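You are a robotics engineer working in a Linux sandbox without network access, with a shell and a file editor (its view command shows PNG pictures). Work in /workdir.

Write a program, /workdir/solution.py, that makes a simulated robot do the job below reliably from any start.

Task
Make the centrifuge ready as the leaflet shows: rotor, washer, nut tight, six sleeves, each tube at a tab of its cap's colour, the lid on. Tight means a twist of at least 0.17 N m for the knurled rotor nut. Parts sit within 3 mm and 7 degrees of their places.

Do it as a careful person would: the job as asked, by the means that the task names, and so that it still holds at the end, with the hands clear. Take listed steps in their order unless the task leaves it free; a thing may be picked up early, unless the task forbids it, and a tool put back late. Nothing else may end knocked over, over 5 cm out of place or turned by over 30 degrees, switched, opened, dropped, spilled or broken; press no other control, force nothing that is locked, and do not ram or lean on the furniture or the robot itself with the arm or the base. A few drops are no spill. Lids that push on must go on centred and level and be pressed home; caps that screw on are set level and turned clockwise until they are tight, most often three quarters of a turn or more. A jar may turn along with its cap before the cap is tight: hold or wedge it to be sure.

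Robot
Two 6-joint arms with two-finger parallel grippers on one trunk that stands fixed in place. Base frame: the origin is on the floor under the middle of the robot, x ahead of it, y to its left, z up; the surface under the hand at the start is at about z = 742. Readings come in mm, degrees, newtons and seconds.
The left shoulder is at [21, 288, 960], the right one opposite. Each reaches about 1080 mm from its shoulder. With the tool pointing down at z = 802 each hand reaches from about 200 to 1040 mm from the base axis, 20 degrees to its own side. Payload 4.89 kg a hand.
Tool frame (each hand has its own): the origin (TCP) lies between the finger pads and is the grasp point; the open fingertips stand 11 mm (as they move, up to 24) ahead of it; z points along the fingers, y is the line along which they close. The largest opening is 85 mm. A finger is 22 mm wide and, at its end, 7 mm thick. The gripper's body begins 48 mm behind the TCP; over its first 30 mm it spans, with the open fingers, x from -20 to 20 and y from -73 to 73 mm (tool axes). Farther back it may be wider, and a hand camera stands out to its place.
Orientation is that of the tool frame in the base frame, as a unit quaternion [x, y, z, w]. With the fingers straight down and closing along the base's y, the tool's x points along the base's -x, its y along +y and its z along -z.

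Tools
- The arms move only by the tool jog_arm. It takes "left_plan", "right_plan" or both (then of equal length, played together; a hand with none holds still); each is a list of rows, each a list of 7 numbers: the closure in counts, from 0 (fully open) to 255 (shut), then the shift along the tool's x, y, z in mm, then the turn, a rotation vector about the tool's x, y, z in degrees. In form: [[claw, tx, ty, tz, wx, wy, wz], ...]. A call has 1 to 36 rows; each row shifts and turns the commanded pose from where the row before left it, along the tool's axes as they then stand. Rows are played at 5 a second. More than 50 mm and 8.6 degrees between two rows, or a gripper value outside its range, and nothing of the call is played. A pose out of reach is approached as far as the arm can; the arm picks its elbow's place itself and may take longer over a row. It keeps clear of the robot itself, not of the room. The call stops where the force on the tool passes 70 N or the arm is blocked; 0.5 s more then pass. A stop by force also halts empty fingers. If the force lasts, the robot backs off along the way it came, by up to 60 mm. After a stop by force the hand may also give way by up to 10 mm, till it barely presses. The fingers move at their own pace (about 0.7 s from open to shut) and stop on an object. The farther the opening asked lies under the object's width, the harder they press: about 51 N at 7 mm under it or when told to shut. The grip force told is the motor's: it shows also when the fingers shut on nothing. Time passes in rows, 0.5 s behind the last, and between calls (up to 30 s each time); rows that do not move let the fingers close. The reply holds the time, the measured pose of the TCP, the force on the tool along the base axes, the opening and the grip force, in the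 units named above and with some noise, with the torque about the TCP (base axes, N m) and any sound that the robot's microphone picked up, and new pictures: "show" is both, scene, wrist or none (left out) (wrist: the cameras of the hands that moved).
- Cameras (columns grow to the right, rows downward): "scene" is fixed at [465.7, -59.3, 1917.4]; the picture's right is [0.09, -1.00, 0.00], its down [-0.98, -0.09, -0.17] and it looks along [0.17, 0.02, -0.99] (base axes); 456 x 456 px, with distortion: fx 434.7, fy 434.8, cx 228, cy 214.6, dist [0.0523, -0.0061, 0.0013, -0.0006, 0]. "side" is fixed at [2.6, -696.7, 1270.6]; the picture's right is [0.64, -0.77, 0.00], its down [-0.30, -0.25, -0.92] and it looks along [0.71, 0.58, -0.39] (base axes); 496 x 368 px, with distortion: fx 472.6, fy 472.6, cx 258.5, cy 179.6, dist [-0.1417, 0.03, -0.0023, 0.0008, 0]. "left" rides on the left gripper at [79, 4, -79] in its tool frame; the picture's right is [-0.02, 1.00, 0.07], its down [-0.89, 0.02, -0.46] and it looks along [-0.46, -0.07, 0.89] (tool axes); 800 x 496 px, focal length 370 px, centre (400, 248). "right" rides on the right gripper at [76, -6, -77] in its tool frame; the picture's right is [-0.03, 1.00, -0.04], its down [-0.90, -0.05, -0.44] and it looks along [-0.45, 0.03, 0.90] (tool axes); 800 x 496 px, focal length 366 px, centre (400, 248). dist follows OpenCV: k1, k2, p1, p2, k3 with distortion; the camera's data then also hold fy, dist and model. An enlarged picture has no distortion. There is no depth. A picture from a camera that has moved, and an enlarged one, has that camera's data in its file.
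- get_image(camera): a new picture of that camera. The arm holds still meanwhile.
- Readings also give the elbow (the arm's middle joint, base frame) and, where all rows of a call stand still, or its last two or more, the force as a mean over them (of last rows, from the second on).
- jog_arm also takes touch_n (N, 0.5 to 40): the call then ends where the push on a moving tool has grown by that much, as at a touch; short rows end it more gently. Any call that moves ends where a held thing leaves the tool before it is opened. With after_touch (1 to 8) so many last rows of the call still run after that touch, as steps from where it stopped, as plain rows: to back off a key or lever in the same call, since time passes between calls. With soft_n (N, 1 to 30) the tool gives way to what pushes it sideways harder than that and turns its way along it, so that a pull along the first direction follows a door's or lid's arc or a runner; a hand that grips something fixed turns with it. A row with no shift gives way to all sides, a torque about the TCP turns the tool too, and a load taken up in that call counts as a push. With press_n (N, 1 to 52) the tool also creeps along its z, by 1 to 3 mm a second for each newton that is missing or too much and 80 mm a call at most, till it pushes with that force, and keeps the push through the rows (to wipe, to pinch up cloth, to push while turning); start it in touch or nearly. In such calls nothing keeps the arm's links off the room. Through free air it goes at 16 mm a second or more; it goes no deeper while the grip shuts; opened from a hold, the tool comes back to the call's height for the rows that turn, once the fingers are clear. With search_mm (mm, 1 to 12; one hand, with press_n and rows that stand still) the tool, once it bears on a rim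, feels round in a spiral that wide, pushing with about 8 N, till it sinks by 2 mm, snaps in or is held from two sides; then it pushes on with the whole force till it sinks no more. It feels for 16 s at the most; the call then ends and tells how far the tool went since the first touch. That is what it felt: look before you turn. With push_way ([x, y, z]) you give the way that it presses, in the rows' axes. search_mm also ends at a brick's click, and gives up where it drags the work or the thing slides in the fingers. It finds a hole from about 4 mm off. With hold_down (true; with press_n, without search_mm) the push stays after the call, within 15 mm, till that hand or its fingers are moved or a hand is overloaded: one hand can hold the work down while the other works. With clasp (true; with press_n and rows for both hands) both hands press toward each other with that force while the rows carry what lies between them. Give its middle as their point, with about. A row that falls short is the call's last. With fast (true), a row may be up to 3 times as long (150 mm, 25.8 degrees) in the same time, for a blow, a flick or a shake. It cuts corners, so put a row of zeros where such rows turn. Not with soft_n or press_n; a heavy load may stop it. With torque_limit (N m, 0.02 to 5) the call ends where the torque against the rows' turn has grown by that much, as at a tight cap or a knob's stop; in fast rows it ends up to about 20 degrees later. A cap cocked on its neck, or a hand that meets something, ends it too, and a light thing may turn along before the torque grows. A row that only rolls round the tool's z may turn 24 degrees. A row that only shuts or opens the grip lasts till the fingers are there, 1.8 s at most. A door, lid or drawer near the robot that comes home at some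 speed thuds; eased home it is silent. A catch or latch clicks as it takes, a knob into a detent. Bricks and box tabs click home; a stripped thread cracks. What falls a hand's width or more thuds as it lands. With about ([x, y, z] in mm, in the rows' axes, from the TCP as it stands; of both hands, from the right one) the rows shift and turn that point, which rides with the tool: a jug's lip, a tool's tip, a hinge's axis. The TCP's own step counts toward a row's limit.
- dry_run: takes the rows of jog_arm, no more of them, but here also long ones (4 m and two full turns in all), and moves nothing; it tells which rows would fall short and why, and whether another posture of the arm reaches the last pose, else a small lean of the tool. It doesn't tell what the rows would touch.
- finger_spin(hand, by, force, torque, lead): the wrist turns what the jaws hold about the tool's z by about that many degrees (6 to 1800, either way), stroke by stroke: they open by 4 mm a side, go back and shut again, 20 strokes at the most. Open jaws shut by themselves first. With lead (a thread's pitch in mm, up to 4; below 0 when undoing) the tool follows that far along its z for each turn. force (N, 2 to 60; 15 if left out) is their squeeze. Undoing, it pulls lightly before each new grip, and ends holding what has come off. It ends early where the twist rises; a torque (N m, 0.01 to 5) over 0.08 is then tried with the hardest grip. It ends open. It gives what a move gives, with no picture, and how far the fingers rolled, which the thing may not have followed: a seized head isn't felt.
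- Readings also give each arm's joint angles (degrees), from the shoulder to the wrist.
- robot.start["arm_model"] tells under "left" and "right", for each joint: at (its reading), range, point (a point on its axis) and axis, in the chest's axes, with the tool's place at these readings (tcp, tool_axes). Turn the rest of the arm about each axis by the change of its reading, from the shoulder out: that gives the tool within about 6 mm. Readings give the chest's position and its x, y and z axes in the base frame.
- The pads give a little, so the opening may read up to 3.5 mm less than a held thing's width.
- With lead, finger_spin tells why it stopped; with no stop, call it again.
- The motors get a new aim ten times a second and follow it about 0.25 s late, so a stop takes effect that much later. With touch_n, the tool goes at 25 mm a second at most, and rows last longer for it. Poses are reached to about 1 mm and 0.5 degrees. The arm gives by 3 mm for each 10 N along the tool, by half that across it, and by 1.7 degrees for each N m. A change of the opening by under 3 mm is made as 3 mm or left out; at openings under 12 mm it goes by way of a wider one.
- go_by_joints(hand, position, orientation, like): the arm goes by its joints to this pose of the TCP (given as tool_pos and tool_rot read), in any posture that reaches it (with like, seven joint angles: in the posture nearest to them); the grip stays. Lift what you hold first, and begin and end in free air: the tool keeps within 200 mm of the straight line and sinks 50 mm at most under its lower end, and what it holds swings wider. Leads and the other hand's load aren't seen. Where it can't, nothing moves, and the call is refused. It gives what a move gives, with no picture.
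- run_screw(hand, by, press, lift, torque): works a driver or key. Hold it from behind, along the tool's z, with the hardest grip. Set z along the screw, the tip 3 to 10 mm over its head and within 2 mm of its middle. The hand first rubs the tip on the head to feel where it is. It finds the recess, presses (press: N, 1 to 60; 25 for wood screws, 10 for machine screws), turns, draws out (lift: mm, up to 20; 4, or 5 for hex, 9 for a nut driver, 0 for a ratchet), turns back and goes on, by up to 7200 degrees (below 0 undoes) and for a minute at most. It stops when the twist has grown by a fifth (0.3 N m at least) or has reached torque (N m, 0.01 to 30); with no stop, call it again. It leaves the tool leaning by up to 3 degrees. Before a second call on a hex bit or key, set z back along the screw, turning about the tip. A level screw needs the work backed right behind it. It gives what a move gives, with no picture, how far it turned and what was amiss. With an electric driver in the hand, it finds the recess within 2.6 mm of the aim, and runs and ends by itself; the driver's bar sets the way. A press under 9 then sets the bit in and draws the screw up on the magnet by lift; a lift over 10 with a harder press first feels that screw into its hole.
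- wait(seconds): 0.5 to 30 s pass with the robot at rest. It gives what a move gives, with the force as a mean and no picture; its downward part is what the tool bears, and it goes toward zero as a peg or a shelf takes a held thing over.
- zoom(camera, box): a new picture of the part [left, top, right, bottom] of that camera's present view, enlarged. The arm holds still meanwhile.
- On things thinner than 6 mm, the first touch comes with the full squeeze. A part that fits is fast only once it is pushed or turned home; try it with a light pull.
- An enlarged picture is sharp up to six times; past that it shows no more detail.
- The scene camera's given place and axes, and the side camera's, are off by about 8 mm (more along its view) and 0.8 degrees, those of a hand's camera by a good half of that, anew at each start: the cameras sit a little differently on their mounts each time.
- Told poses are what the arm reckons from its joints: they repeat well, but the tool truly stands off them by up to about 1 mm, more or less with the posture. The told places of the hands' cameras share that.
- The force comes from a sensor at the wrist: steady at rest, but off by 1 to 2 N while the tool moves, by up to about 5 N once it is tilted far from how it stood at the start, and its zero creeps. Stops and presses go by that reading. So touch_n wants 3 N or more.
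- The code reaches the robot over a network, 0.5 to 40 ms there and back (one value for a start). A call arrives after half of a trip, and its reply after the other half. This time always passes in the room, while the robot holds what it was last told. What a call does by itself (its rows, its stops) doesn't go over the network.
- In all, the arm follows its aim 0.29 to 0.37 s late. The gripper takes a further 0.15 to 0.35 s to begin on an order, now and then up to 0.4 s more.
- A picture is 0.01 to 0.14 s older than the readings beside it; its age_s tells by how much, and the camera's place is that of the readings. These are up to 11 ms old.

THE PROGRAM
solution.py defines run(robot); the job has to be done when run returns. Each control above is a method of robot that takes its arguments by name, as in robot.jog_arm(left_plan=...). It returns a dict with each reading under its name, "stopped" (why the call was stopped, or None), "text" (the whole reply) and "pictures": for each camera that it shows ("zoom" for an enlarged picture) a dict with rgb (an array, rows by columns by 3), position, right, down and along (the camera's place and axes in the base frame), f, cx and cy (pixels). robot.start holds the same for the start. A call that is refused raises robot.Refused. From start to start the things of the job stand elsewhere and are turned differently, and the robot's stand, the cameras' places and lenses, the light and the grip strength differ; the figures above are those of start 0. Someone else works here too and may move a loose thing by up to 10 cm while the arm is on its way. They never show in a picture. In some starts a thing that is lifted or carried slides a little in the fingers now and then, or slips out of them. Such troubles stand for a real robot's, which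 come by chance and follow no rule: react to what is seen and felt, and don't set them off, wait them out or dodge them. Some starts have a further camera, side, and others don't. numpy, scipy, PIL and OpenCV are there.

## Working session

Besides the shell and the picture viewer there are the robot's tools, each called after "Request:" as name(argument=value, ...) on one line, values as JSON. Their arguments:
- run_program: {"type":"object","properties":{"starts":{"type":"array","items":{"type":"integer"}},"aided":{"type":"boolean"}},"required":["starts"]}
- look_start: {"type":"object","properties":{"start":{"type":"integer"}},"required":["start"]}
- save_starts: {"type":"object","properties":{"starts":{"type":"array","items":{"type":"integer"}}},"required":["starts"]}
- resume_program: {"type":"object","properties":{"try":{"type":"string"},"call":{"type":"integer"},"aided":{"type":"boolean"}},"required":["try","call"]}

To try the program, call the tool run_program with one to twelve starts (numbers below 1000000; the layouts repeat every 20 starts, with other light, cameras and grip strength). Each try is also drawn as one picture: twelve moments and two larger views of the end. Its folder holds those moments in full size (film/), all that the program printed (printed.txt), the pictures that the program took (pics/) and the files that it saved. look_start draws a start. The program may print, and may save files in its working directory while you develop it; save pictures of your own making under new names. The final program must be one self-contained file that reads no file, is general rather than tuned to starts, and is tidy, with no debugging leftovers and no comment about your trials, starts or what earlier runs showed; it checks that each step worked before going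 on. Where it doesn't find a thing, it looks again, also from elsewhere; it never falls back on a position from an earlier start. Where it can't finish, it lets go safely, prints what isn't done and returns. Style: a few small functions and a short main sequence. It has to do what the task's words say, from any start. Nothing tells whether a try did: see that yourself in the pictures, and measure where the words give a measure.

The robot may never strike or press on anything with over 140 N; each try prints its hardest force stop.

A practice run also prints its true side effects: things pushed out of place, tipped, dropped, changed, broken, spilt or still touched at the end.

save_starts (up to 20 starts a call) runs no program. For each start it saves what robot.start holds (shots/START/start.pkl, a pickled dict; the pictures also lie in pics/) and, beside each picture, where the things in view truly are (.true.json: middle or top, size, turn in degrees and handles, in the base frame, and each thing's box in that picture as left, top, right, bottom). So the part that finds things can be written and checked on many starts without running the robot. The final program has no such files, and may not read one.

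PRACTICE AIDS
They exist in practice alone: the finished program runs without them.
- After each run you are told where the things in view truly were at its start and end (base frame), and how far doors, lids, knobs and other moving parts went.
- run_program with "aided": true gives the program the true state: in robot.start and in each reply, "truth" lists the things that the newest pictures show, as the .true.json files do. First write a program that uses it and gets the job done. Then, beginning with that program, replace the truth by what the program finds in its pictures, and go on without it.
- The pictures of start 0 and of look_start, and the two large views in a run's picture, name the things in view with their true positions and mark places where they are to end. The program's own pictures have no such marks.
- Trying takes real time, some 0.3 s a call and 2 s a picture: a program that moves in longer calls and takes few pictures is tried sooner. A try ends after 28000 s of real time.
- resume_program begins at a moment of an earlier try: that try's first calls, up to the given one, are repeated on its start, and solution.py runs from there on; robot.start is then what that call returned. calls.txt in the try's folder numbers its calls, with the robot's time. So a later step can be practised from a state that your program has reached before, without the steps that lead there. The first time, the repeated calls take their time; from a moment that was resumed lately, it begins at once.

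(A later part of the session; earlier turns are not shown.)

Request:
run_program(starts=[49,50,51,52,53,54,55,56,57,58,59,60])

```text
start 49: the program ran to its end; ended at 568 s after 367 calls; force stops 0; side effects: none; picture: runs/019_start49/film.png
truly, at the start (base frame, mm): benchtop centrifuge middle [579.0, 29.0, 822.0], turned -90.0 degrees; six-armed rotor middle [759.0, -196.0, 765.0], turned -81.0 degrees; rotor washer middle [761.0, -345.0, 760.0], turned 79.0 degrees; tube sleeve middle [568.0, -164.0, 780.0], turned 17.0 degrees; red-capped sample tube middle [515.0, -242.0, 794.0], turned -102.0 degrees; tube sleeve middle [564.0, -237.0, 784.0], turned -156.0 degrees; yellow-capped sample tube middle [535.0, -413.0, 794.0], turned -13.0 degrees; tube sleeve middle [569.0, -279.0, 784.0], turned 29.0 degrees; purple-capped sample tube middle [525.0, -328.0, 794.0], turned -120.0 degrees; tube sleeve middle [574.0, -322.0, 784.0], turned 27.0 degrees; red-capped sample tube middle [530.0, -370.0, 794.0], turned -17.0 degrees; tube sleeve middle [578.0, -365.0, 784.0], turned -7.0 degrees; yellow-capped sample tube middle [520.0, -285.0, 794.0], turned -124.0 degrees; tube sleeve middle [583.0, -407.0, 784.0], turned 20.0 degrees; purple-capped sample tube middle [510.0, -199.0, 794.0], turned -122.0 degrees; domed centrifuge lid middle [559.0, 402.0, 788.0], turned -156.0 degrees
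truly, at the end (base frame, mm): benchtop centrifuge middle [579.0, 30.0, 822.0], turned -90.0 degrees; six-armed rotor middle [585.0, 30.0, 865.0], turned -89.0 degrees; rotor washer middle [585.0, 30.0, 882.0], turned 116.0 degrees; tube sleeve middle [586.0, -19.0, 842.0], turned 3.0 degrees; red-capped sample tube middle [584.0, 80.0, 862.0], turned -25.0 degrees; tube sleeve middle [584.0, 81.0, 842.0], turned -65.0 degrees; yellow-capped sample tube middle [629.0, 6.0, 862.0], turned 33.0 degrees; tube sleeve middle [542.0, 5.0, 842.0], turned 61.0 degrees; purple-capped sample tube middle [542.0, 5.0, 862.0], turned -89.0 degrees; tube sleeve middle [542.0, 55.0, 842.0], turned 88.0 degrees; red-capped sample tube middle [586.0, -19.0, 862.0], turned 28.0 degrees; tube sleeve middle [629.0, 56.0, 842.0], turned 39.0 degrees; yellow-capped sample tube middle [543.0, 56.0, 862.0], turned -93.0 degrees; tube sleeve middle [629.0, 6.0, 842.0], turned 80.0 degrees; purple-capped sample tube middle [629.0, 56.0, 862.0], turned -106.0 degrees; domed centrifuge lid middle [586.0, 29.0, 915.0], turned 160.0 degrees
..................................................................................................................................................................................................................................................................................................................................................................................................................................................................................................................................................................................................................................................................................................................................................................................................................................................................................................................................................................................................................................................................................................................................................................................................................................................................................................................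...........................................................................................................................................................................................................................................................................................................................................................................................................................................................................................................................................................................................................................................................................................................................................................................................................................................................................................................................................................................................................................................................................................................................................................................................................................................
END calls 367 sim 568 real 809 cpu 30

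start 50: the program ran to its end; ended at 611 s after 382 calls; force stops 0; side effects: none; picture: runs/019_start50/film.png
truly, at the start (base frame, mm): benchtop centrifuge middle [724.0, 115.0, 812.0], turned -87.0 degrees; six-armed rotor middle [775.0, -193.0, 755.0], turned 14.0 degrees; rotor washer middle [828.0, -316.0, 750.0], turned 95.0 degrees; tube sleeve middle [598.0, -94.0, 774.0], turned 55.0 degrees; red-capped sample tube middle [562.0, -186.0, 784.0], turned -175.0 degrees; tube sleeve middle [604.0, -137.0, 774.0], turned -116.0 degrees; yellow-capped sample tube middle [574.0, -272.0, 784.0], turned -96.0 degrees; tube sleeve middle [610.0, -180.0, 774.0], turned 5.0 degrees; purple-capped sample tube middle [550.0, -101.0, 784.0], turned -7.0 degrees; tube sleeve middle [616.0, -222.0, 774.0], turned 56.0 degrees; red-capped sample tube middle [568.0, -229.0, 784.0], turned -46.0 degrees; tube sleeve middle [622.0, -265.0, 774.0], turned 32.0 degrees; yellow-capped sample tube middle [556.0, -144.0, 784.0], turned -37.0 degrees; tube sleeve middle [621.0, -343.0, 770.0], turned -61.0 degrees; purple-capped sample tube middle [580.0, -314.0, 784.0], turned -169.0 degrees; domed centrifuge lid middle [699.0, 422.0, 778.0], turned -104.0 degrees
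truly, at the end (base frame, mm): benchtop centrifuge middle [724.0, 115.0, 812.0], turned -87.0 degrees; six-armed rotor middle [730.0, 116.0, 855.0], turned 94.0 degrees; rotor washer middle [731.0, 116.0, 872.0], turned 120.0 degrees; tube sleeve middle [734.0, 66.0, 832.0], turned 44.0 degrees; red-capped sample tube middle [728.0, 165.0, 852.0], turned 171.0 degrees; tube sleeve middle [773.0, 144.0, 832.0], turned -97.0 degrees; yellow-capped sample tube middle [775.0, 94.0, 852.0], turned -65.0 degrees; tube sleeve middle [689.0, 88.0, 832.0], turned -21.0 degrees; purple-capped sample tube middle [689.0, 88.0, 852.0], turned 12.0 degrees; tube sleeve middle [776.0, 93.0, 832.0], turned 74.0 degrees; red-capped sample tube middle [734.0, 66.0, 852.0], turned -28.0 degrees; tube sleeve middle [728.0, 165.0, 832.0], turned 12.0 degrees; yellow-capped sample tube middle [685.0, 139.0, 852.0], turned -4.0 degrees; tube sleeve middle [686.0, 138.0, 832.0], turned -42.0 degrees; purple-capped sample tube middle [773.0, 144.0, 852.0], turned -135.0 degrees; domed centrifuge lid middle [731.0, 116.0, 905.0], turned -130.0 degrees
...................................................................................................................................................................................................................................................................................................................................................................................................................................................................................................................................................................................................................................................................................................................................................................................................................................................................................................................................................................................................................................................................................................................................................................................................................................................................................................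..........................................................................................................................................................................................................................................................................................................................................................................................................................................................................................................................................................................................................................................................................................................................................................................................................................................................................................................................................................................................................................................................................................................................................................................................................................................................
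END calls 382 sim 611 real 859 cpu 32

start 51: the program ran to its end; ended at 554 s after 353 calls; force stops 0; side effects: none; picture: runs/019_start51/film.png
truly, at the start (base frame, mm): benchtop centrifuge middle [713.0, -23.0, 822.0], turned -92.0 degrees; six-armed rotor middle [732.0, -329.0, 765.0], turned -91.0 degrees; rotor washer middle [752.0, -452.0, 761.0], turned 84.0 degrees; tube sleeve middle [557.0, -243.0, 784.0], turned 72.0 degrees; red-capped sample tube middle [510.0, -289.0, 794.0], turned -120.0 degrees; tube sleeve middle [559.0, -286.0, 784.0], turned 160.0 degrees; yellow-capped sample tube middle [515.0, -375.0, 794.0], turned 19.0 degrees; tube sleeve middle [562.0, -329.0, 784.0], turned 31.0 degrees; purple-capped sample tube middle [513.0, -332.0, 794.0], turned 49.0 degrees; tube sleeve middle [564.0, -372.0, 784.0], turned 45.0 degrees; red-capped sample tube middle [508.0, -246.0, 794.0], turned 174.0 degrees; tube sleeve middle [567.0, -415.0, 784.0], turned 103.0 degrees; yellow-capped sample tube middle [518.0, -418.0, 794.0], turned 82.0 degrees; tube sleeve middle [569.0, -458.0, 784.0], turned -158.0 degrees; purple-capped sample tube middle [520.0, -461.0, 794.0], turned 85.0 degrees; domed centrifuge lid middle [662.0, 270.0, 788.0], turned -105.0 degrees
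truly, at the end (base frame, mm): benchtop centrifuge middle [713.0, -23.0, 822.0], turned -92.0 degrees; six-armed rotor middle [719.0, -23.0, 865.0], turned -92.0 degrees; rotor washer middle [719.0, -23.0, 883.0], turned 106.0 degrees; tube sleeve middle [721.0, 26.0, 842.0], turned 120.0 degrees; red-capped sample tube middle [720.0, 26.0, 862.0], turned -48.0 degrees; tube sleeve middle [678.0, 3.0, 842.0], turned 115.0 degrees; yellow-capped sample tube middle [678.0, 3.0, 862.0], turned 108.0 degrees; tube sleeve middle [762.0, -50.0, 842.0], turned 50.0 degrees; purple-capped sample tube middle [674.0, -47.0, 862.0], turned 59.0 degrees; tube sleeve middle [718.0, -74.0, 842.0], turned 133.0 degrees; red-capped sample tube middle [718.0, -74.0, 862.0], turned -173.0 degrees; tube sleeve middle [764.0, 0.0, 842.0], turned 133.0 degrees; yellow-capped sample tube middle [762.0, -50.0, 862.0], turned 119.0 degrees; tube sleeve middle [675.0, -47.0, 842.0], turned -82.0 degrees; purple-capped sample tube middle [764.0, 0.0, 862.0], turned 114.0 degrees; domed centrifuge lid middle [720.0, -24.0, 915.0], turned -113.0 degrees
...................................................................................................................................................................................................................................................................................................................................................................................................................................................................................................................................................................................................................................................................................................................................................................................................................................................................................................................................................................................................................................................................................................................................................................................................................................................................................................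..........................................................................................................................................................................................................................................................................................................................................................................................................................................................................................................................................................................................................................................................................................................................................................................................................................................................................................................................................................................................................................................................................................................................................................................................................................................................
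END calls 353 sim 554 real 834 cpu 31

start 52: the program ran to its end; ended at 611 s after 370 calls; force stops 0; side effects: none; picture: runs/019_start52/film.png
truly, at the start (base frame, mm): benchtop centrifuge middle [592.0, 10.0, 811.0], turned -78.0 degrees; six-armed rotor middle [656.0, -282.0, 754.0], turned 136.0 degrees; rotor washer middle [689.0, -416.0, 750.0], turned 90.0 degrees; tube sleeve middle [496.0, -218.0, 773.0], turned -177.0 degrees; red-capped sample tube middle [453.0, -391.0, 783.0], turned 64.0 degrees; tube sleeve middle [498.0, -261.0, 773.0], turned 86.0 degrees; yellow-capped sample tube middle [452.0, -348.0, 783.0], turned -173.0 degrees; tube sleeve middle [499.0, -304.0, 773.0], turned -112.0 degrees; purple-capped sample tube middle [450.0, -305.0, 783.0], turned 24.0 degrees; tube sleeve middle [501.0, -347.0, 773.0], turned 85.0 degrees; red-capped sample tube middle [455.0, -434.0, 783.0], turned -93.0 degrees; tube sleeve middle [502.0, -390.0, 773.0], turned 160.0 degrees; yellow-capped sample tube middle [449.0, -262.0, 783.0], turned 107.0 degrees; tube sleeve middle [504.0, -433.0, 773.0], turned 51.0 degrees; purple-capped sample tube middle [447.0, -219.0, 783.0], turned -67.0 degrees; domed centrifuge lid middle [686.0, 284.0, 777.0], turned 174.0 degrees
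truly, at the end (base frame, mm): benchtop centrifuge middle [593.0, 8.0, 811.0], turned -79.0 degrees; six-armed rotor middle [599.0, 10.0, 855.0], turned 101.0 degrees; tube sleeve middle [552.0, 26.0, 831.0], turned -165.0 degrees; red-capped sample tube middle [589.0, 58.0, 852.0], turned 91.0 degrees; tube sleeve middle [589.0, 58.0, 832.0], turned -170.0 degrees; yellow-capped sample tube middle [646.0, -7.0, 852.0], turned -102.0 degrees; tube sleeve middle [562.0, -24.0, 831.0], turned -42.0 degrees; purple-capped sample tube middle [637.0, 42.0, 851.0], turned 50.0 degrees; tube sleeve middle [647.0, -7.0, 831.0], turned 156.0 degrees; red-capped sample tube middle [609.0, -41.0, 852.0], turned -50.0 degrees; tube sleeve middle [637.0, 42.0, 832.0], turned -158.0 degrees; yellow-capped sample tube middle [551.0, 27.0, 852.0], turned 179.0 degrees; tube sleeve middle [609.0, -40.0, 831.0], turned 152.0 degrees; purple-capped sample tube middle [561.0, -24.0, 852.0], turned -55.0 degrees; domed centrifuge lid middle [600.0, 9.0, 904.0], turned 155.0 degrees; knurled rotor nut middle [599.0, 9.0, 885.0], turned 172.0 degrees
.................................................................................................................................................................................................................................................................................................................................................................................................................................................................................................................................................................................................................................................................................................................................................................................................................................................................................................................................................................................................................................................................................................................................................................................................................................................................................................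............................................................................................................................................................................................................................................................................................................................................................................................................................................................................................................................................................................................................................................................................................................................................................................................................................................................................................................................................................................................................................................................................................................................................................................................................................................................
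END calls 370 sim 611 real 939 cpu 30

start 53: the program ran to its end; ended at 656 s after 410 calls; force stops 0; side effects: none; picture: runs/019_start53/film.png
truly, at the start (base frame, mm): benchtop centrifuge middle [723.0, -112.0, 810.0], turned -75.0 degrees; six-armed rotor middle [782.0, -397.0, 753.0], turned -170.0 degrees; rotor washer middle [769.0, -530.0, 749.0], turned 70.0 degrees; tube sleeve middle [639.0, -297.0, 772.0], turned -112.0 degrees; red-capped sample tube middle [536.0, -444.0, 782.0], turned -86.0 degrees; tube sleeve middle [625.0, -338.0, 772.0], turned -44.0 degrees; yellow-capped sample tube middle [578.0, -322.0, 782.0], turned -8.0 degrees; tube sleeve middle [611.0, -379.0, 772.0], turned -48.0 degrees; purple-capped sample tube middle [522.0, -484.0, 782.0], turned -147.0 degrees; tube sleeve middle [596.0, -419.0, 772.0], turned -159.0 degrees; red-capped sample tube middle [564.0, -363.0, 782.0], turned 114.0 degrees; tube sleeve middle [582.0, -460.0, 772.0], turned 55.0 degrees; yellow-capped sample tube middle [593.0, -281.0, 782.0], turned -30.0 degrees; tube sleeve middle [568.0, -500.0, 772.0], turned 18.0 degrees; purple-capped sample tube middle [550.0, -403.0, 782.0], turned 41.0 degrees; domed centrifuge lid middle [739.0, 229.0, 776.0], turned -107.0 degrees
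truly, at the end (base frame, mm): benchtop centrifuge middle [723.0, -112.0, 810.0], turned -75.0 degrees; six-armed rotor middle [729.0, -110.0, 853.0], turned -75.0 degrees; rotor washer middle [729.0, -110.0, 870.0], turned 104.0 degrees; tube sleeve middle [764.0, -75.0, 830.0], turned -127.0 degrees; red-capped sample tube middle [741.0, -160.0, 850.0], turned -56.0 degrees; tube sleeve middle [716.0, -63.0, 830.0], turned -14.0 degrees; yellow-capped sample tube middle [681.0, -98.0, 850.0], turned -30.0 degrees; tube sleeve middle [681.0, -98.0, 830.0], turned 42.0 degrees; purple-capped sample tube middle [764.0, -75.0, 850.0], turned -102.0 degrees; tube sleeve middle [694.0, -146.0, 830.0], turned -173.0 degrees; red-capped sample tube middle [715.0, -63.0, 850.0], turned 98.0 degrees; tube sleeve middle [777.0, -124.0, 830.0], turned 86.0 degrees; yellow-capped sample tube middle [776.0, -124.0, 850.0], turned -14.0 degrees; tube sleeve middle [742.0, -159.0, 830.0], turned -44.0 degrees; purple-capped sample tube middle [694.0, -146.0, 850.0], turned 71.0 degrees; domed centrifuge lid middle [730.0, -111.0, 903.0], turned -133.0 degrees
...............................................................................................................................................................................................................................................................................................................................................................................................................................................................................................................................................................................................................................................................................................................................................................................................................................................................................................................................................................................................................................................................................................................................................................................................................................................................................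..............................................................................................................................................................................................................................................................................................................................................................................................................................................................................................................................................................................................................................................................................................................................................................................................................................................................................................................................................................................................................................................................................................................................................................................................................................................................................
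END calls 410 sim 656 real 898 cpu 33

start 54: the program ran to its end; ended at 577 s after 354 calls; force stops 0; side effects: none; picture: runs/019_start54/film.png
truly, at the start (base frame, mm): benchtop centrifuge middle [750.0, -34.0, 816.0], turned -98.0 degrees; six-armed rotor middle [772.0, -270.0, 759.0], turned -7.0 degrees; rotor washer middle [797.0, -389.0, 754.0], turned 91.0 degrees; tube sleeve middle [587.0, -225.0, 778.0], turned -115.0 degrees; red-capped sample tube middle [537.0, -311.0, 788.0], turned 31.0 degrees; tube sleeve middle [586.0, -268.0, 778.0], turned 167.0 degrees; yellow-capped sample tube middle [537.0, -354.0, 788.0], turned -38.0 degrees; tube sleeve middle [586.0, -311.0, 778.0], turned 59.0 degrees; purple-capped sample tube middle [538.0, -268.0, 788.0], turned 83.0 degrees; tube sleeve middle [586.0, -354.0, 778.0], turned 159.0 degrees; red-capped sample tube middle [536.0, -397.0, 788.0], turned 37.0 degrees; tube sleeve middle [585.0, -397.0, 778.0], turned -47.0 degrees; yellow-capped sample tube middle [538.0, -225.0, 788.0], turned 112.0 degrees; tube sleeve middle [585.0, -440.0, 778.0], turned 160.0 degrees; purple-capped sample tube middle [536.0, -440.0, 788.0], turned -119.0 degrees; domed centrifuge lid middle [685.0, 334.0, 782.0], turned -71.0 degrees
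truly, at the end (base frame, mm): benchtop centrifuge middle [750.0, -34.0, 816.0], turned -98.0 degrees; six-armed rotor middle [757.0, -35.0, 859.0], turned 83.0 degrees; rotor washer middle [757.0, -35.0, 876.0], turned 111.0 degrees; tube sleeve middle [716.0, -5.0, 836.0], turned -150.0 degrees; red-capped sample tube middle [761.0, 15.0, 856.0], turned 99.0 degrees; tube sleeve middle [711.0, -55.0, 836.0], turned 145.0 degrees; yellow-capped sample tube middle [715.0, -5.0, 856.0], turned 0.0 degrees; tube sleeve middle [802.0, -16.0, 836.0], turned 82.0 degrees; purple-capped sample tube middle [712.0, -56.0, 856.0], turned 62.0 degrees; tube sleeve middle [762.0, 14.0, 836.0], turned -118.0 degrees; red-capped sample tube middle [750.0, -85.0, 856.0], turned 74.0 degrees; tube sleeve middle [751.0, -85.0, 836.0], turned -54.0 degrees; yellow-capped sample tube middle [797.0, -65.0, 856.0], turned 135.0 degrees; tube sleeve middle [797.0, -65.0, 836.0], turned -177.0 degrees; purple-capped sample tube middle [802.0, -16.0, 856.0], turned -80.0 degrees; domed centrifuge lid middle [757.0, -35.0, 909.0], turned -92.0 degrees
.................................................................................................................................................................................................................................................................................................................................................................................................................................................................................................................................................................................................................................................................................................................................................................................................................................................................................................................................................................................................................................................................................................................................................................................................................................................................................................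............................................................................................................................................................................................................................................................................................................................................................................................................................................................................................................................................................................................................................................................................................................................................................................................................................................................................................................................................................................................................................................................................................................................................................................................................................................................
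END calls 354 sim 577 real 825 cpu 31

start 55: the program ran to its end; ended at 606 s after 381 calls; force stops 0; side effects: none; picture: runs/019_start55/film.png
truly, at the start (base frame, mm): benchtop centrifuge middle [539.0, 123.0, 811.0], turned 81.0 degrees; six-armed rotor middle [704.0, -109.0, 754.0], turned -123.0 degrees; rotor washer middle [765.0, -225.0, 749.0], turned 103.0 degrees; tube sleeve middle [535.0, -87.0, 773.0], turned 59.0 degrees; red-capped sample tube middle [459.0, -294.0, 783.0], turned 157.0 degrees; tube sleeve middle [530.0, -130.0, 773.0], turned 9.0 degrees; yellow-capped sample tube middle [481.0, -123.0, 783.0], turned 23.0 degrees; tube sleeve middle [524.0, -172.0, 773.0], turned -84.0 degrees; purple-capped sample tube middle [487.0, -81.0, 783.0], turned -142.0 degrees; tube sleeve middle [519.0, -215.0, 773.0], turned 130.0 degrees; red-capped sample tube middle [470.0, -209.0, 783.0], turned 18.0 degrees; tube sleeve middle [513.0, -258.0, 773.0], turned -128.0 degrees; yellow-capped sample tube middle [476.0, -166.0, 783.0], turned 45.0 degrees; tube sleeve middle [508.0, -300.0, 773.0], turned 11.0 degrees; purple-capped sample tube middle [465.0, -251.0, 783.0], turned 123.0 degrees; domed centrifuge lid middle [533.0, 476.0, 777.0], turned -60.0 degrees
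truly, at the end (base frame, mm): benchtop centrifuge middle [539.0, 123.0, 811.0], turned 81.0 degrees; six-armed rotor middle [533.0, 124.0, 854.0], turned -98.0 degrees; rotor washer middle [533.0, 124.0, 871.0], turned -62.0 degrees; tube sleeve middle [580.0, 142.0, 831.0], turned 22.0 degrees; red-capped sample tube middle [541.0, 172.0, 851.0], turned 149.0 degrees; tube sleeve middle [540.0, 173.0, 831.0], turned 2.0 degrees; yellow-capped sample tube middle [572.0, 92.0, 851.0], turned 46.0 degrees; tube sleeve middle [526.0, 74.0, 831.0], turned -92.0 degrees; purple-capped sample tube middle [580.0, 141.0, 851.0], turned -126.0 degrees; tube sleeve middle [572.0, 92.0, 831.0], turned 120.0 degrees; red-capped sample tube middle [526.0, 74.0, 851.0], turned 40.0 degrees; tube sleeve middle [486.0, 105.0, 831.0], turned -137.0 degrees; yellow-capped sample tube middle [493.0, 154.0, 851.0], turned 37.0 degrees; tube sleeve middle [493.0, 154.0, 831.0], turned -26.0 degrees; purple-capped sample tube middle [485.0, 104.0, 851.0], turned 115.0 degrees; domed centrifuge lid middle [534.0, 124.0, 904.0], turned -113.0 degrees
.................................................................................................................................................................................................................................................................................................................................................................................................................................................................................................................................................................................................................................................................................................................................................................................................................................................................................................................................................................................................................................................................................................................................................................................................................................................................................................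............................................................................................................................................................................................................................................................................................................................................................................................................................................................................................................................................................................................................................................................................................................................................................................................................................................................................................................................................................................................................................................................................................................................................................................................................................................................
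END calls 381 sim 606 real 897 cpu 32

start 56: the program ran to its end; ended at 569 s after 361 calls; force stops 0; side effects: none; picture: runs/019_start56/film.png
truly, at the start (base frame, mm): benchtop centrifuge middle [727.0, -23.0, 824.0], turned 164.0 degrees; six-armed rotor middle [805.0, -304.0, 767.0], turned 164.0 degrees; rotor washer middle [834.0, -429.0, 762.0], turned -96.0 degrees; tube sleeve middle [648.0, -242.0, 786.0], turned 33.0 degrees; red-capped sample tube middle [594.0, -278.0, 796.0], turned -14.0 degrees; tube sleeve middle [642.0, -285.0, 786.0], turned 135.0 degrees; yellow-capped sample tube middle [588.0, -321.0, 796.0], turned -69.0 degrees; tube sleeve middle [637.0, -327.0, 786.0], turned 126.0 degrees; purple-capped sample tube middle [599.0, -236.0, 796.0], turned 171.0 degrees; tube sleeve middle [631.0, -370.0, 786.0], turned 40.0 degrees; red-capped sample tube middle [577.0, -406.0, 796.0], turned 50.0 degrees; tube sleeve middle [626.0, -413.0, 786.0], turned -60.0 degrees; yellow-capped sample tube middle [572.0, -449.0, 796.0], turned 150.0 degrees; tube sleeve middle [620.0, -455.0, 786.0], turned 41.0 degrees; purple-capped sample tube middle [583.0, -364.0, 796.0], turned 142.0 degrees; domed centrifuge lid middle [740.0, 350.0, 790.0], turned 165.0 degrees
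truly, at the end (base frame, mm): benchtop centrifuge middle [727.0, -23.0, 824.0], turned 164.0 degrees; six-armed rotor middle [725.0, -29.0, 867.0], turned 165.0 degrees; rotor washer middle [725.0, -29.0, 884.0], turned -69.0 degrees; tube sleeve middle [773.0, -43.0, 844.0], turned 2.0 degrees; red-capped sample tube middle [772.0, -42.0, 864.0], turned 1.0 degrees; tube sleeve middle [677.0, -16.0, 844.0], turned 120.0 degrees; yellow-capped sample tube middle [690.0, -64.0, 864.0], turned -56.0 degrees; tube sleeve middle [690.0, -64.0, 844.0], turned 95.0 degrees; purple-capped sample tube middle [738.0, -78.0, 864.0], turned -176.0 degrees; tube sleeve middle [738.0, -78.0, 844.0], turned 115.0 degrees; red-capped sample tube middle [677.0, -16.0, 864.0], turned 95.0 degrees; tube sleeve middle [713.0, 19.0, 844.0], turned 59.0 degrees; yellow-capped sample tube middle [760.0, 6.0, 864.0], turned -136.0 degrees; tube sleeve middle [761.0, 6.0, 844.0], turned 115.0 degrees; purple-capped sample tube middle [712.0, 18.0, 864.0], turned -129.0 degrees; domed centrifuge lid middle [725.0, -29.0, 917.0], turned 135.0 degrees
...................................................................................................................................................................................................................................................................................................................................................................................................................................................................................................................................................................................................................................................................................................................................................................................................................................................................................................................................................................................................................................................................................................................................................................................................................................................................................................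..........................................................................................................................................................................................................................................................................................................................................................................................................................................................................................................................................................................................................................................................................................................................................................................................................................................................................................................................................................................................................................................................................................................................................................................................................................................................
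END calls 361 sim 569 real 826 cpu 31

start 57: the program ran to its end; ended at 571 s after 357 calls; force stops 0; side effects: none; picture: runs/019_start57/film.png
truly, at the start (base frame, mm): benchtop centrifuge middle [582.0, 36.0, 822.0], turned -78.0 degrees; six-armed rotor middle [587.0, -271.0, 765.0], turned -142.0 degrees; rotor washer middle [608.0, -403.0, 761.0], turned 91.0 degrees; tube sleeve middle [448.0, -160.0, 784.0], turned 47.0 degrees; red-capped sample tube middle [368.0, -320.0, 794.0], turned -30.0 degrees; tube sleeve middle [440.0, -202.0, 784.0], turned -14.0 degrees; yellow-capped sample tube middle [376.0, -278.0, 794.0], turned -12.0 degrees; tube sleeve middle [432.0, -245.0, 784.0], turned 9.0 degrees; purple-capped sample tube middle [360.0, -362.0, 794.0], turned -16.0 degrees; tube sleeve middle [424.0, -287.0, 784.0], turned -108.0 degrees; red-capped sample tube middle [384.0, -236.0, 794.0], turned 176.0 degrees; tube sleeve middle [416.0, -329.0, 784.0], turned -54.0 degrees; yellow-capped sample tube middle [399.0, -151.0, 794.0], turned -164.0 degrees; tube sleeve middle [426.0, -420.0, 780.0], turned -94.0 degrees; purple-capped sample tube middle [392.0, -193.0, 794.0], turned 104.0 degrees; domed centrifuge lid middle [577.0, 361.0, 788.0], turned 73.0 degrees
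truly, at the end (base frame, mm): benchtop centrifuge middle [582.0, 36.0, 822.0], turned -78.0 degrees; six-armed rotor middle [588.0, 37.0, 865.0], turned -78.0 degrees; tube sleeve middle [635.0, 22.0, 842.0], turned 58.0 degrees; red-capped sample tube middle [598.0, -12.0, 862.0], turned -3.0 degrees; tube sleeve middle [541.0, 53.0, 842.0], turned -33.0 degrees; yellow-capped sample tube middle [541.0, 53.0, 862.0], turned -31.0 degrees; tube sleeve middle [598.0, -12.0, 842.0], turned 65.0 degrees; purple-capped sample tube middle [550.0, 5.0, 862.0], turned 26.0 degrees; tube sleeve middle [551.0, 5.0, 842.0], turned -125.0 degrees; red-capped sample tube middle [578.0, 86.0, 862.0], turned 174.0 degrees; tube sleeve middle [578.0, 86.0, 842.0], turned -43.0 degrees; yellow-capped sample tube middle [635.0, 22.0, 862.0], turned 176.0 degrees; tube sleeve middle [626.0, 71.0, 842.0], turned -53.0 degrees; purple-capped sample tube middle [626.0, 71.0, 862.0], turned 115.0 degrees; domed centrifuge lid middle [589.0, 38.0, 915.0], turned 40.0 degrees; knurled rotor nut middle [588.0, 37.0, 895.0], turned -30.0 degrees
........................................................................................................................................................................................................................................................................................................................................................................................................................................................................................................................................................................................................................................................................................................................................................................................................................................................................................................................................................................................................................................................................................................................................................................................................................................................................................................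.....................................................................................................................................................................................................................................................................................................................................................................................................................................................................................................................................................................................................................................................................................................................................................................................................................................................................................................................................................................................................................................................................................................................................................................................................................................................
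END calls 357 sim 571 real 793 cpu 30

start 58: the program ran to its end; ended at 584 s after 366 calls; force stops 0; side effects: none; picture: runs/019_start58/film.png
truly, at the start (base frame, mm): benchtop centrifuge middle [702.0, 202.0, 812.0], turned -107.0 degrees; six-armed rotor middle [846.0, -72.0, 755.0], turned -144.0 degrees; rotor washer middle [884.0, -184.0, 750.0], turned -88.0 degrees; tube sleeve middle [628.0, -48.0, 774.0], turned -27.0 degrees; red-capped sample tube middle [596.0, -105.0, 784.0], turned -31.0 degrees; tube sleeve middle [642.0, -89.0, 774.0], turned 29.0 degrees; yellow-capped sample tube middle [582.0, -64.0, 784.0], turned 31.0 degrees; tube sleeve middle [656.0, -129.0, 774.0], turned -32.0 degrees; purple-capped sample tube middle [638.0, -227.0, 784.0], turned 99.0 degrees; tube sleeve middle [671.0, -170.0, 774.0], turned 37.0 degrees; red-capped sample tube middle [653.0, -267.0, 784.0], turned 54.0 degrees; tube sleeve middle [685.0, -210.0, 774.0], turned 65.0 degrees; yellow-capped sample tube middle [610.0, -145.0, 784.0], turned 108.0 degrees; tube sleeve middle [699.0, -251.0, 774.0], turned 29.0 degrees; purple-capped sample tube middle [624.0, -186.0, 784.0], turned -107.0 degrees; domed centrifuge lid middle [731.0, 510.0, 778.0], turned -177.0 degrees
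truly, at the end (base frame, mm): benchtop centrifuge middle [702.0, 202.0, 812.0], turned -107.0 degrees; six-armed rotor middle [708.0, 200.0, 856.0], turned -106.0 degrees; rotor washer middle [708.0, 200.0, 873.0], turned -43.0 degrees; tube sleeve middle [722.0, 248.0, 833.0], turned -43.0 degrees; red-capped sample tube middle [722.0, 248.0, 853.0], turned -2.0 degrees; tube sleeve middle [743.0, 163.0, 833.0], turned 87.0 degrees; yellow-capped sample tube middle [743.0, 163.0, 853.0], turned 44.0 degrees; tube sleeve middle [694.0, 152.0, 832.0], turned 27.0 degrees; purple-capped sample tube middle [758.0, 212.0, 853.0], turned 129.0 degrees; tube sleeve middle [660.0, 188.0, 832.0], turned 112.0 degrees; red-capped sample tube middle [694.0, 151.0, 853.0], turned 112.0 degrees; tube sleeve middle [673.0, 237.0, 832.0], turned 95.0 degrees; yellow-capped sample tube middle [672.0, 236.0, 853.0], turned 135.0 degrees; tube sleeve middle [757.0, 212.0, 833.0], turned -152.0 degrees; purple-capped sample tube middle [660.0, 188.0, 853.0], turned -33.0 degrees; domed centrifuge lid middle [709.0, 200.0, 905.0], turned 166.0 degrees
...........................................................................................................................................................................................................................................................................................................................................................................................................................................................................................................................................................................................................................................................................................................................................................................................................................................................................................................................................................................................................................................................................................................................................................................................................................................................................................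..................................................................................................................................................................................................................................................................................................................................................................................................................................................................................................................................................................................................................................................................................................................................................................................................................................................................................................................................................................................................................................................................................................................................................................................................................................................................
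END calls 366 sim 584 real 862 cpu 34

start 59: the program ran to its end; ended at 588 s after 358 calls; force stops 0; side effects: none; picture: runs/019_start59/film.png
truly, at the start (base frame, mm): benchtop centrifuge middle [679.0, 39.0, 812.0], turned -107.0 degrees; six-armed rotor middle [713.0, -212.0, 756.0], turned 49.0 degrees; rotor washer middle [769.0, -322.0, 752.0], turned -89.0 degrees; tube sleeve middle [564.0, -191.0, 774.0], turned -53.0 degrees; red-capped sample tube middle [508.0, -224.0, 784.0], turned 111.0 degrees; tube sleeve middle [556.0, -233.0, 774.0], turned -47.0 degrees; yellow-capped sample tube middle [476.0, -393.0, 784.0], turned 135.0 degrees; tube sleeve middle [548.0, -276.0, 774.0], turned -26.0 degrees; purple-capped sample tube middle [516.0, -182.0, 784.0], turned -11.0 degrees; tube sleeve middle [540.0, -318.0, 774.0], turned -141.0 degrees; red-capped sample tube middle [492.0, -309.0, 784.0], turned 126.0 degrees; tube sleeve middle [532.0, -360.0, 774.0], turned 6.0 degrees; yellow-capped sample tube middle [500.0, -267.0, 784.0], turned 139.0 degrees; tube sleeve middle [524.0, -402.0, 774.0], turned -121.0 degrees; purple-capped sample tube middle [484.0, -351.0, 784.0], turned 146.0 degrees; domed centrifuge lid middle [670.0, 389.0, 778.0], turned -152.0 degrees
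truly, at the end (base frame, mm): benchtop centrifuge middle [679.0, 39.0, 812.0], turned -107.0 degrees; six-armed rotor middle [686.0, 37.0, 856.0], turned 73.0 degrees; rotor washer middle [686.0, 37.0, 873.0], turned -69.0 degrees; tube sleeve middle [700.0, 84.0, 833.0], turned -70.0 degrees; red-capped sample tube middle [699.0, 84.0, 853.0], turned 96.0 degrees; tube sleeve middle [672.0, -11.0, 833.0], turned 41.0 degrees; yellow-capped sample tube middle [720.0, 0.0, 853.0], turned 178.0 degrees; tube sleeve middle [720.0, 0.0, 832.0], turned -59.0 degrees; purple-capped sample tube middle [734.0, 49.0, 853.0], turned 3.0 degrees; tube sleeve middle [637.0, 25.0, 833.0], turned -157.0 degrees; red-capped sample tube middle [671.0, -11.0, 853.0], turned 157.0 degrees; tube sleeve middle [734.0, 48.0, 832.0], turned 49.0 degrees; yellow-capped sample tube middle [652.0, 73.0, 853.0], turned 122.0 degrees; tube sleeve middle [652.0, 73.0, 833.0], turned -63.0 degrees; purple-capped sample tube middle [638.0, 26.0, 853.0], turned -128.0 degrees; domed centrifuge lid middle [685.0, 37.0, 905.0], turned 176.0 degrees
............................................................................................................................................................................................................................................................................................................................................................................................................................................................................................................................................................................................................................................................................................................................................................................................................................................................................................................................................................................................................................................................................................................................................................................................................................................................................................................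.................................................................................................................................................................................................................................................................................................................................................................................................................................................................................................................................................................................................................................................................................................................................................................................................................................................................................................................................................................................................................................................................................................................................................................................................................................................
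END calls 358 sim 588 real 801 cpu 31

start 60: the program ran to its end; ended at 559 s after 355 calls; force stops 0; side effects: none; picture: runs/019_start60/film.png
truly, at the start (base frame, mm): benchtop centrifuge middle [765.0, -45.0, 818.0], turned -78.0 degrees; six-armed rotor middle [783.0, -300.0, 761.0], turned -116.0 degrees; rotor washer middle [832.0, -430.0, 757.0], turned -93.0 degrees; tube sleeve middle [657.0, -244.0, 780.0], turned 109.0 degrees; red-capped sample tube middle [608.0, -287.0, 790.0], turned 178.0 degrees; tube sleeve middle [656.0, -287.0, 780.0], turned -67.0 degrees; yellow-capped sample tube middle [606.0, -373.0, 790.0], turned 133.0 degrees; tube sleeve middle [656.0, -330.0, 780.0], turned 2.0 degrees; purple-capped sample tube middle [608.0, -244.0, 790.0], turned 155.0 degrees; tube sleeve middle [655.0, -373.0, 780.0], turned -45.0 degrees; red-capped sample tube middle [605.0, -459.0, 790.0], turned 36.0 degrees; tube sleeve middle [655.0, -416.0, 780.0], turned 173.0 degrees; yellow-capped sample tube middle [607.0, -330.0, 790.0], turned 33.0 degrees; tube sleeve middle [654.0, -459.0, 780.0], turned 73.0 degrees; purple-capped sample tube middle [606.0, -416.0, 790.0], turned -85.0 degrees; domed centrifuge lid middle [708.0, 308.0, 784.0], turned -90.0 degrees
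truly, at the end (base frame, mm): benchtop centrifuge middle [765.0, -45.0, 818.0], turned -78.0 degrees; six-armed rotor middle [772.0, -44.0, 861.0], turned -78.0 degrees; rotor washer middle [772.0, -44.0, 878.0], turned -85.0 degrees; tube sleeve middle [762.0, 5.0, 838.0], turned 125.0 degrees; red-capped sample tube middle [761.0, 5.0, 858.0], turned 162.0 degrees; tube sleeve middle [734.0, -77.0, 838.0], turned -10.0 degrees; yellow-capped sample tube middle [818.0, -59.0, 858.0], turned 161.0 degrees; tube sleeve middle [782.0, -93.0, 838.0], turned 104.0 degrees; purple-capped sample tube middle [809.0, -11.0, 858.0], turned 180.0 degrees; tube sleeve middle [809.0, -11.0, 838.0], turned -3.0 degrees; red-capped sample tube middle [781.0, -93.0, 858.0], turned 63.0 degrees; tube sleeve middle [818.0, -59.0, 838.0], turned -86.0 degrees; yellow-capped sample tube middle [724.0, -29.0, 858.0], turned 60.0 degrees; tube sleeve middle [725.0, -29.0, 838.0], turned 145.0 degrees; purple-capped sample tube middle [735.0, -77.0, 858.0], turned -12.0 degrees; domed centrifuge lid middle [772.0, -45.0, 911.0], turned -108.0 degrees
...............................................................................................................................................................................................................................................................................................................................................................................................................................................................................................................................................................................................................................................................................................................................................................................................................................................................................................................................................................................................................................................................................................................................................................................................................................................................................................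..............................................................................................................................................................................................................................................................................................................................................................................................................................................................................................................................................................................................................................................................................................................................................................................................................................................................................................................................................................................................................................................................................................................................................................................................................................................................
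END calls 355 sim 558 real 769 cpu 30
```

```bash
cd /workdir && python dev/ev.py 019 | cut -c1-220
```

```text
== 019_start49
== 019_start50
  5:sleeve #155 278s r 6  [ 620.2 -263.4  871.7] l[-5.6  6. ] y-45.0  gap 0.0 j7 49.8 ['stopped in row 6 (right hand): the held thing left the tool; the commanded pose is now the measured one']
  5:sleeve TROUBLE stopped in row 6 (right hand): the held thing left the tool; the commanded pose is now the measured one
== 019_start51
== 019_start52
== 019_start53
  1:rotor #36 55s r 5  [ 782.1 -397.4  808.4] l[-0.3 -0. ] y-79.6  gap 0.0 j7 70.7 ['stopped in row 5 (right hand): the held thing left the tool; the commanded pose is now the measured one']
  1:rotor TROUBLE stopped in row 5 (right hand): the held thing left the tool; the commanded pose is now the measured one
  18:lid #367 600s l 12  [ 736.7  195.4 1008.9] l[-0.2  0. ] y-2.7  gap 0.0 j7 4.7 ['stopped in row 4 (left hand): the held thing left the tool; the commanded pose is now the measured one']
  18:lid TROUBLE stopped in row 4 (left hand): the held thing left the tool; the commanded pose is now the measured one
  19:lid #381 618s l 7  [721.1 228.8 880.3] l[ 0.1 -0.1] y0.2  gap 0.0 j7 5.2 ['stopped in row 7 (left hand): the held thing left the tool; the commanded pose is now the measured one']
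  19:lid TROUBLE stopped in row 7 (left hand): the held thing left the tool; the commanded pose is now the measured one
== 019_start54
== 019_start55
  1:rotor lower(rotor) -> False
== 019_start56
== 019_start57
== 019_start58
== 019_start59
== 019_start60
```

```bash
cd /workdir && awk '/^tighten/,/^put_in\(sleeve/' runs/019_start52/printed.txt | cut -c1-200 | tail -42
```

```text
    #111 205s r 18 {'torque_limit': 0.12} [598.   10.4 906. ] l[-0.  0.] y-112.7 F[-1.1, 14.4, -0.1] T[0.18, -0.01, 0.04] gap 31.5 j7 140.1 
    #112 207s r 1  [598.   10.5 906. ] l[-0.  0.] y-112.7 F[-0.4, -0.2, -0.2] T[0.03, -0.06, 0.01] gap 44.4 j7 140.2 
    #113 211s r 15  [598.6   5.  905.3] l[0.  0.5] y177.4 F[-0.6, 0.1, 0.4] T[0.0, -0.1, 0.01] gap 44.4 j7 -150.1 
    #114 212s r 1  [599.1  10.8 906.5] l[-0.2 -0.2] y177.5 F[1.9, 15.3, 1.5] T[0.41, -0.1, -0.03] gap 31.1 j7 -150.1 
    #115 219s r 18 {'torque_limit': 0.12} [598.2  11.6 905.3] l[-0.5 -0.5] y-112.6 F[3.8, 20.1, 1.4] T[0.16, -0.4, 0.02] gap 31.1 j7 140.0 
    #116 220s r 1  [598.1  11.8 905.3] l[-0.5 -0.5] y-112.6 F[-0.2, -0.2, 0.2] T[0.04, -0.02, 0.02] gap 44.1 j7 140.1 
    #117 224s r 15  [598.7   4.6 903.4] l[0.6 0.9] y177.4 F[1.2, 6.2, -1.0] T[0.17, -0.13, -0.04] gap 44.8 j7 -150.2 
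    #118 226s r 1  [597.2  10.6 904.6] l[0.7 0.1] y177.5 F[0.7, 21.4, 1.0] T[0.54, -0.09, 0.03] gap 31.5 j7 -150.1 
    #119 231s r 18 {'torque_limit': 0.12} [598.6   8.1 903.8] l[0.  0.2] y-112.3 F[-2.4, 15.2, 1.2] T[0.41, -0.03, 0.03] gap 31.5 j7 139.5 
    #120 232s r 1  [598.6   8.2 903.8] l[0.  0.2] y-112.2 F[-0.6, -0.2, -0.2] T[0.04, -0.08, 0.01] gap 44.4 j7 139.4 
    #121 236s r 15  [599.1   3.6 902.9] l[0.  0.9] y176.7 F[-0.5, 0.0, -0.1] T[0.01, -0.08, 0.01] gap 44.4 j7 -149.6 
    #122 238s r 1  [599.4   9.3 904. ] l[-0.1  0.3] y176.9 F[3.6, 15.3, -0.5] T[0.41, -0.02, -0.01] gap 31.1 j7 -149.5 
    #123 246s r 36 {'torque_limit': 0.12} [599.2   9.1 903.6] l[ 0.1 -0.1] y69.3 F[4.1, 11.4, 0.8] T[0.34, -0.16, 0.02] gap 31.1 j7 -42.1 
    #124 253s r 36 {'torque_limit': 0.12} [599.    9.5 903.4] l[-0.1  0.1] y-38.5 F[3.8, 11.4, 0.8] T[0.3, -0.08, 0.03] gap 31.1 j7 66.0 
    #125 256s r 1  [599.1   9.6 903.4] l[-0.   0.3] y-38.5 F[-0.4, -0.5, 0.0] T[0.07, -0.06, 0.0] gap 44.1 j7 66.0 
    #126 258s r 11  [597.6   4.9 902.9] l[0.1 0.5] y177.1 F[-0.6, 0.2, 0.5] T[-0.02, -0.09, 0.0] gap 44.1 j7 -149.9 
    #127 260s r 1  [596.8   9.2 903.7] l[ 0.1 -0.1] y177.4 F[0.4, 11.1, 0.3] T[0.31, -0.08, 0.01] gap 30.8 j7 -150.1 
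    #128 269s r 36 {'torque_limit': 0.12} [599.5  11.4 903.3] l[-0.1 -0.4] y82.3 F[0.7, 0.6, 0.3] T[-0.01, -0.05, -0.13] gap 30.8 j7 -54.9 ['stopped in row 33 (right hand): the torque grew by the amou
    #129 270s r 1  [599.5  11.4 903.3] l[-0.1 -0.4] y82.3 F[0.1, 0.3, 0.0] T[-0.02, -0.04, -0.14] gap 30.8 j7 -55.0 
    #130 270s r 1  [599.5  11.4 903.3] l[-0.  -0.3] y81.9 F[-0.2, -0.2, 0.0] T[0.01, -0.07, 0.13] gap 30.8 j7 -54.6 
    #131 271s r 1  [599.6  11.4 903.3] l[-0.  -0.3] y80.8 F[0.0, 0.2, 0.2] T[-0.04, -0.03, 0.14] gap 30.8 j7 -53.5 
    #132 272s r 1  [599.6  11.4 903.3] l[-0.  -0.3] y79.4 F[-0.5, -0.2, -0.1] T[0.0, -0.11, 0.16] gap 30.8 j7 -52.1 
    #133 273s r 1  [599.6  11.4 903.3] l[-0.  -0.3] y78.7 F[-1.0, -0.1, 0.3] T[-0.01, -0.18, 0.16] gap 30.8 j7 -51.4 
    #134 274s r 1  [599.7  11.4 903.3] l[-0.  -0.3] y77.5 F[-0.4, -0.1, -0.1] T[-0.01, -0.11, 0.17] gap 30.8 j7 -50.1 
    #135 275s r 1  [599.7  11.4 903.3] l[-0.1 -0.4] y76.4 F[-0.4, 0.0, -0.3] T[0.02, -0.13, 0.18] gap 30.8 j7 -49.0 
    #136 276s r 1  [599.7  11.3 903.3] l[-0.1 -0.4] y75.6 F[2.3, 2.4, -0.2] T[0.0, -0.08, 0.2] gap 30.8 j7 -48.2 
    #137 276s r 1  [599.8  11.3 903.3] l[-0.1 -0.4] y74.2 F[2.1, 2.4, -0.2] T[0.0, -0.1, 0.2] gap 30.8 j7 -46.9 
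    #138 277s r 1  [599.8  11.3 903.3] l[-0.1 -0.4] y73.5 F[2.1, 2.1, -0.6] T[0.04, -0.1, 0.21] gap 30.8 j7 -46.2 
    #139 278s r 1  [599.8  11.3 903.3] l[-0.1 -0.4] y72.4 F[2.2, 2.3, -0.3] T[0.02, -0.1, 0.22] gap 30.8 j7 -45.1 
    #140 279s r 1  [599.9  11.3 903.3] l[-0.1 -0.4] y71.2 F[4.3, 0.3, -0.6] T[0.07, -0.07, 0.23] gap 30.8 j7 -43.9 
    #141 280s r 1  [599.9  11.3 903.3] l[-0.1 -0.4] y70.5 F[4.2, 0.5, -0.7] T[0.05, -0.07, 0.23] gap 30.8 j7 -43.2 
    #142 281s r 1  [599.9  11.3 903.3] l[-0.1 -0.5] y69.4 F[3.9, 0.8, -0.5] T[0.01, -0.11, 0.23] gap 30.8 j7 -42.0 
    #143 282s r 1  [600.   11.2 903.3] l[-0.2 -0.4] y68.5 F[4.0, 0.4, -0.5] T[0.05, -0.09, 0.22] gap 30.8 j7 -41.2 
    #144 283s r 1  [600.   11.2 903.3] l[-0.3 -0.4] y67.3 F[3.5, 0.6, -0.8] T[0.02, -0.19, 0.22] gap 30.8 j7 -40.0 
    #145 284s r 1  [600.   11.2 903.2] l[-0.2 -0.4] y67.2 F[3.5, 0.2, -0.6] T[0.01, -0.16, 0.79] gap 30.8 j7 -39.9 
    #146 285s r 1  [600.   11.2 903.2] l[-0.2 -0.4] y67.2 F[-1.3, -0.2, -0.2] T[0.02, -0.2, 0.0] gap 44.1 j7 -39.9 
    #147 287s r 1  [600.   11.2 903.2] l[-0.2 -0.4] y67.2 F[-1.4, -0.5, 0.0] T[0.06, -0.22, 0.0] gap 40.9 j7 -39.9 
    #148 288s r 2  [598.3  11.  945.7] l[-0.3 -0.4] y66.2 F[-1.0, -0.3, 0.1] T[0.05, -0.15, 0.0] gap 40.9 j7 -38.9 
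  best_fit(nut, (v149)) -> ([599.4   9.2 894.6] l[0.1 0.6] y101.7, 0.63)
  check_seated(nut) -> None
take_over() ... #149 288s
put_in(sleeve, [ 50.   0. -22.] l[0. 0.] y0.0) ... #149 288s
```

```bash
cd /workdir && awk '/^put_in\(nut/,/^put_in\(sleeve/' runs/019_start52/printed.txt | cut -c1-230 | head -48
```

```text
put_in(nut, [ 0.   0.  14.5] l[0. 0.] y0.0) ... #59 89s
  choose_grip(nut, [ 621.2 -443.3  760.8] l[-0.1  0.1] y0.0) -> [-0.  0. 15.] l[ 0. -0.] y165.0
    #60 92s r 13  [ 621.2 -443.2  926.8] l[0.1 0.5] y-14.8 F[0.0, 0.4, -0.9] T[-0.04, 0.01, 0.0] gap 43.0 j7 -1.2 
  sightings(nut, v61) -> ([ 620.4 -443.4  759.4] l[-0.  -0.1] y0.0)
    #62 94s r 4  [ 620.7 -443.2  821.6] l[-0.1  0. ] y-15.3 F[0.0, -0.1, -0.1] T[0.04, 0.0, 0.02] gap 43.0 j7 -0.9 
  best_fit(nut, (v61, v63)) -> ([ 620.3 -443.2  760. ] l[0.  0.1] y-0.0, 0.72)
  approach(nut) -> [ 620.3 -443.2  760. ] l[0.  0.1] y-0.0
  choose_grip(nut, [ 620.3 -443.2  760. ] l[0.  0.1] y-0.0) -> [-0.  0. 15.] l[ 0. -0.] y165.0
    #64 96s r 3  [ 619.8 -443.5  786.8] l[-0.1  0. ] y-15.3 F[-0.4, -0.1, -0.4] T[0.02, -0.05, 0.01] gap 43.0 j7 -1.0 
    #65 97s r 4 {'touch_n': 8} [ 620.  -443.6  775.6] l[-0.1  0. ] y-14.8 F[-0.3, 0.1, -0.3] T[0.0, -0.05, 0.02] gap 43.0 j7 -1.5 
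    #66 98s r 1  [ 620.1 -443.5  775.5] l[-0.1  0. ] y-14.8 F[-0.3, 0.2, -0.2] T[-0.02, -0.05, 0.01] gap 31.8 j7 -1.5 
    #67 100s r 4  [ 620.  -443.3  801.1] l[-0.2  0. ] y-14.8 F[-0.2, -0.1, -0.4] T[0.02, -0.05, -0.01] gap 31.1 j7 -1.5 
  pick(nut) -> [-0.1  0.3 15.5] l[-0.1  0.1] y165.2
    #68 104s r 16  [599.1  10.8 944.2] l[ 0.2 -0.2] y27.0 F[-0.3, -0.6, -0.5] T[0.09, -0.06, 0.02] gap 31.1 j7 0.4 
  best_fit(centrifuge, (v69)) -> ([598.4  10.4 887.2] l[0. 0.] y101.8, 0.75)
  best_fit(nut, (v69, v70)) -> ([599.2  10.5 928.3] l[0.9 0.2] y41.8, 0.54)
  best_fit(nut, (v70)) -> ([599.2  10.4 928.3] l[1.3 0.5] y35.2, 0.69)
  best_fit(nut, (v69, v70)) -> ([599.3  10.5 928.1] l[1.  0.4] y35.2, 0.67)
  line_up(nut) -> [-0.  -0.4 16.1] l[-1.   0.1] y171.8
    #71 106s r 4  [597.8  10.1 927.6] l[-0.8 -0.5] y33.6 F[0.0, -0.1, -0.3] T[0.02, -0.01, 0.01] gap 31.1 j7 -6.2 
    #72 107s r 4 {'touch_n': 5} [598.1  11.2 918.4] l[-0.8 -0.5] y33.6 F[-0.4, 0.0, 0.9] T[0.07, -0.02, 0.04] gap 31.1 j7 -6.1 ["stopped in row 4 (right hand): the force on the tool changed by as much as was asked; the commanded p
  lower(nut) -> True
    #73 109s r 1  [598.1  11.3 918.3] l[-0.8 -0.5] y33.6 F[0.0, -0.4, 0.7] T[0.05, 0.01, 0.02] gap 42.0 j7 -6.1 
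    #74 110s r 2  [598.2  10.9 945.6] l[-0.8 -0.6] y33.6 F[0.2, 0.1, -0.1] T[0.0, 0.03, 0.0] gap 42.0 j7 -6.1 
  best_fit(nut, (v75)) -> ([598.5  10.8 902.3] l[0.4 0.5] y101.8, 0.66)
  check_seated(nut) -> None
tighten() ... #75 110s
take_over() ... #75 110s
    #76 114s r 15  [ 429.7 -519.9 1064.7] l[-0.2 -0.2] y-0.2 F[0.1, 0.1, 0.1] T[0.01, 0.02, 0.0] gap 42.0 j7 -35.6 
    #77 117s l 13  [ 492.4   56.4 1075.5] l[-19.4   9.3] y-26.1 F[1.5, 0.7, -1.2] T[-0.14, 0.17, -0.07] gap 85.0 j7 0.4 
  best_fit(rotor, (v78)) -> ([596.    8.6 866.9] l[-0.1  0.2] y101.4, 0.74)
    #79 121s l 17  [ 597.1   16.3 1027.2] l[-0.1 -0. ] y-136.0 F[0.1, -0.3, 0.5] T[0.04, 0.03, 0.0] gap 85.0 j7 -110.4 
  best_fit(rotor, (v80)) -> ([598.6  13.8 867.3] l[-0.2  0.2] y101.4, 0.90)
    #81 125s l 17  [ 647.6  -18.7 1017.6] l[19.5 -9.4] y-25.8 F[-1.4, 0.0, 1.3] T[-0.08, -0.25, -0.03] gap 85.0 j7 0.3 
  best_fit(rotor, (v82)) -> ([593.8   9.5 868.3] l[-0.1  0. ] y101.4, 0.89)
    #83 130s l 17  [ 602.5    7.2 1027.8] l[0.  0.3] y84.0 F[0.2, -0.9, 0.4] T[0.12, 0.02, 0.01] gap 85.0 j7 109.9 
  best_fit(rotor, (v84)) -> ([600.3   7.2 866.9] l[-0.   0.1] y101.4, 0.85)
    #85 134s l 16  [ 593.6    8.2 1028. ] l[-0.1 -0.1] y-25.7 F[0.3, -0.5, 0.4] T[0.05, 0.06, 0.01] gap 85.0 j7 0.5 
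  best_fit(rotor, (v86)) -> ([594.8   9.1 867.4] l[-0.1  0.1] y101.4, 0.84)
  correct_mount(rotor) -> ([598.3  10.1 870.5] l[-0.1  0.2] y101.4, 0.18)
  mount [ 2.06  4.65 -2.12] [ 0.15 -0.01 -0.04]
    #87 135s l 3  [ 598.8    2.6 1014.1] l[-0.1 -0.2] y-25.7 F[-0.4, -0.3, 0.5] T[0.0, -0.02, 0.01] gap 85.0 j7 0.8 
  best_fit(centrifuge, (v88)) -> ([598.2  10.  888.9] l[0. 0.] y101.5, 0.87)
take_over() ... #88 135s
    #89 139s l 15  [ 430.   519.8 1065.1] l[-0.   0.5] y0.1 F[0.5, -0.7, -0.2] T[0.1, 0.09, 0.0] gap 85.0 j7 -35.6 
    #90 143s r 15  [ 602.4   17.3 1014.7] l[0.1 0.1] y27.5 F[-0.3, -0.1, 0.1] T[0.04, -0.06, 0.0] gap 42.0 j7 0.3 
  best_fit(centrifuge, (v91)) -> ([598.3  10.  887.1] l[0. 0.] y101.7, 0.88)
    #92 148s r 22  [598.  10. 931.] l[0.  0.2] y177.4 F[-0.3, -0.2, 0.0] T[0.04, -0.05, 0.01] gap 45.1 j7 -149.9 
```

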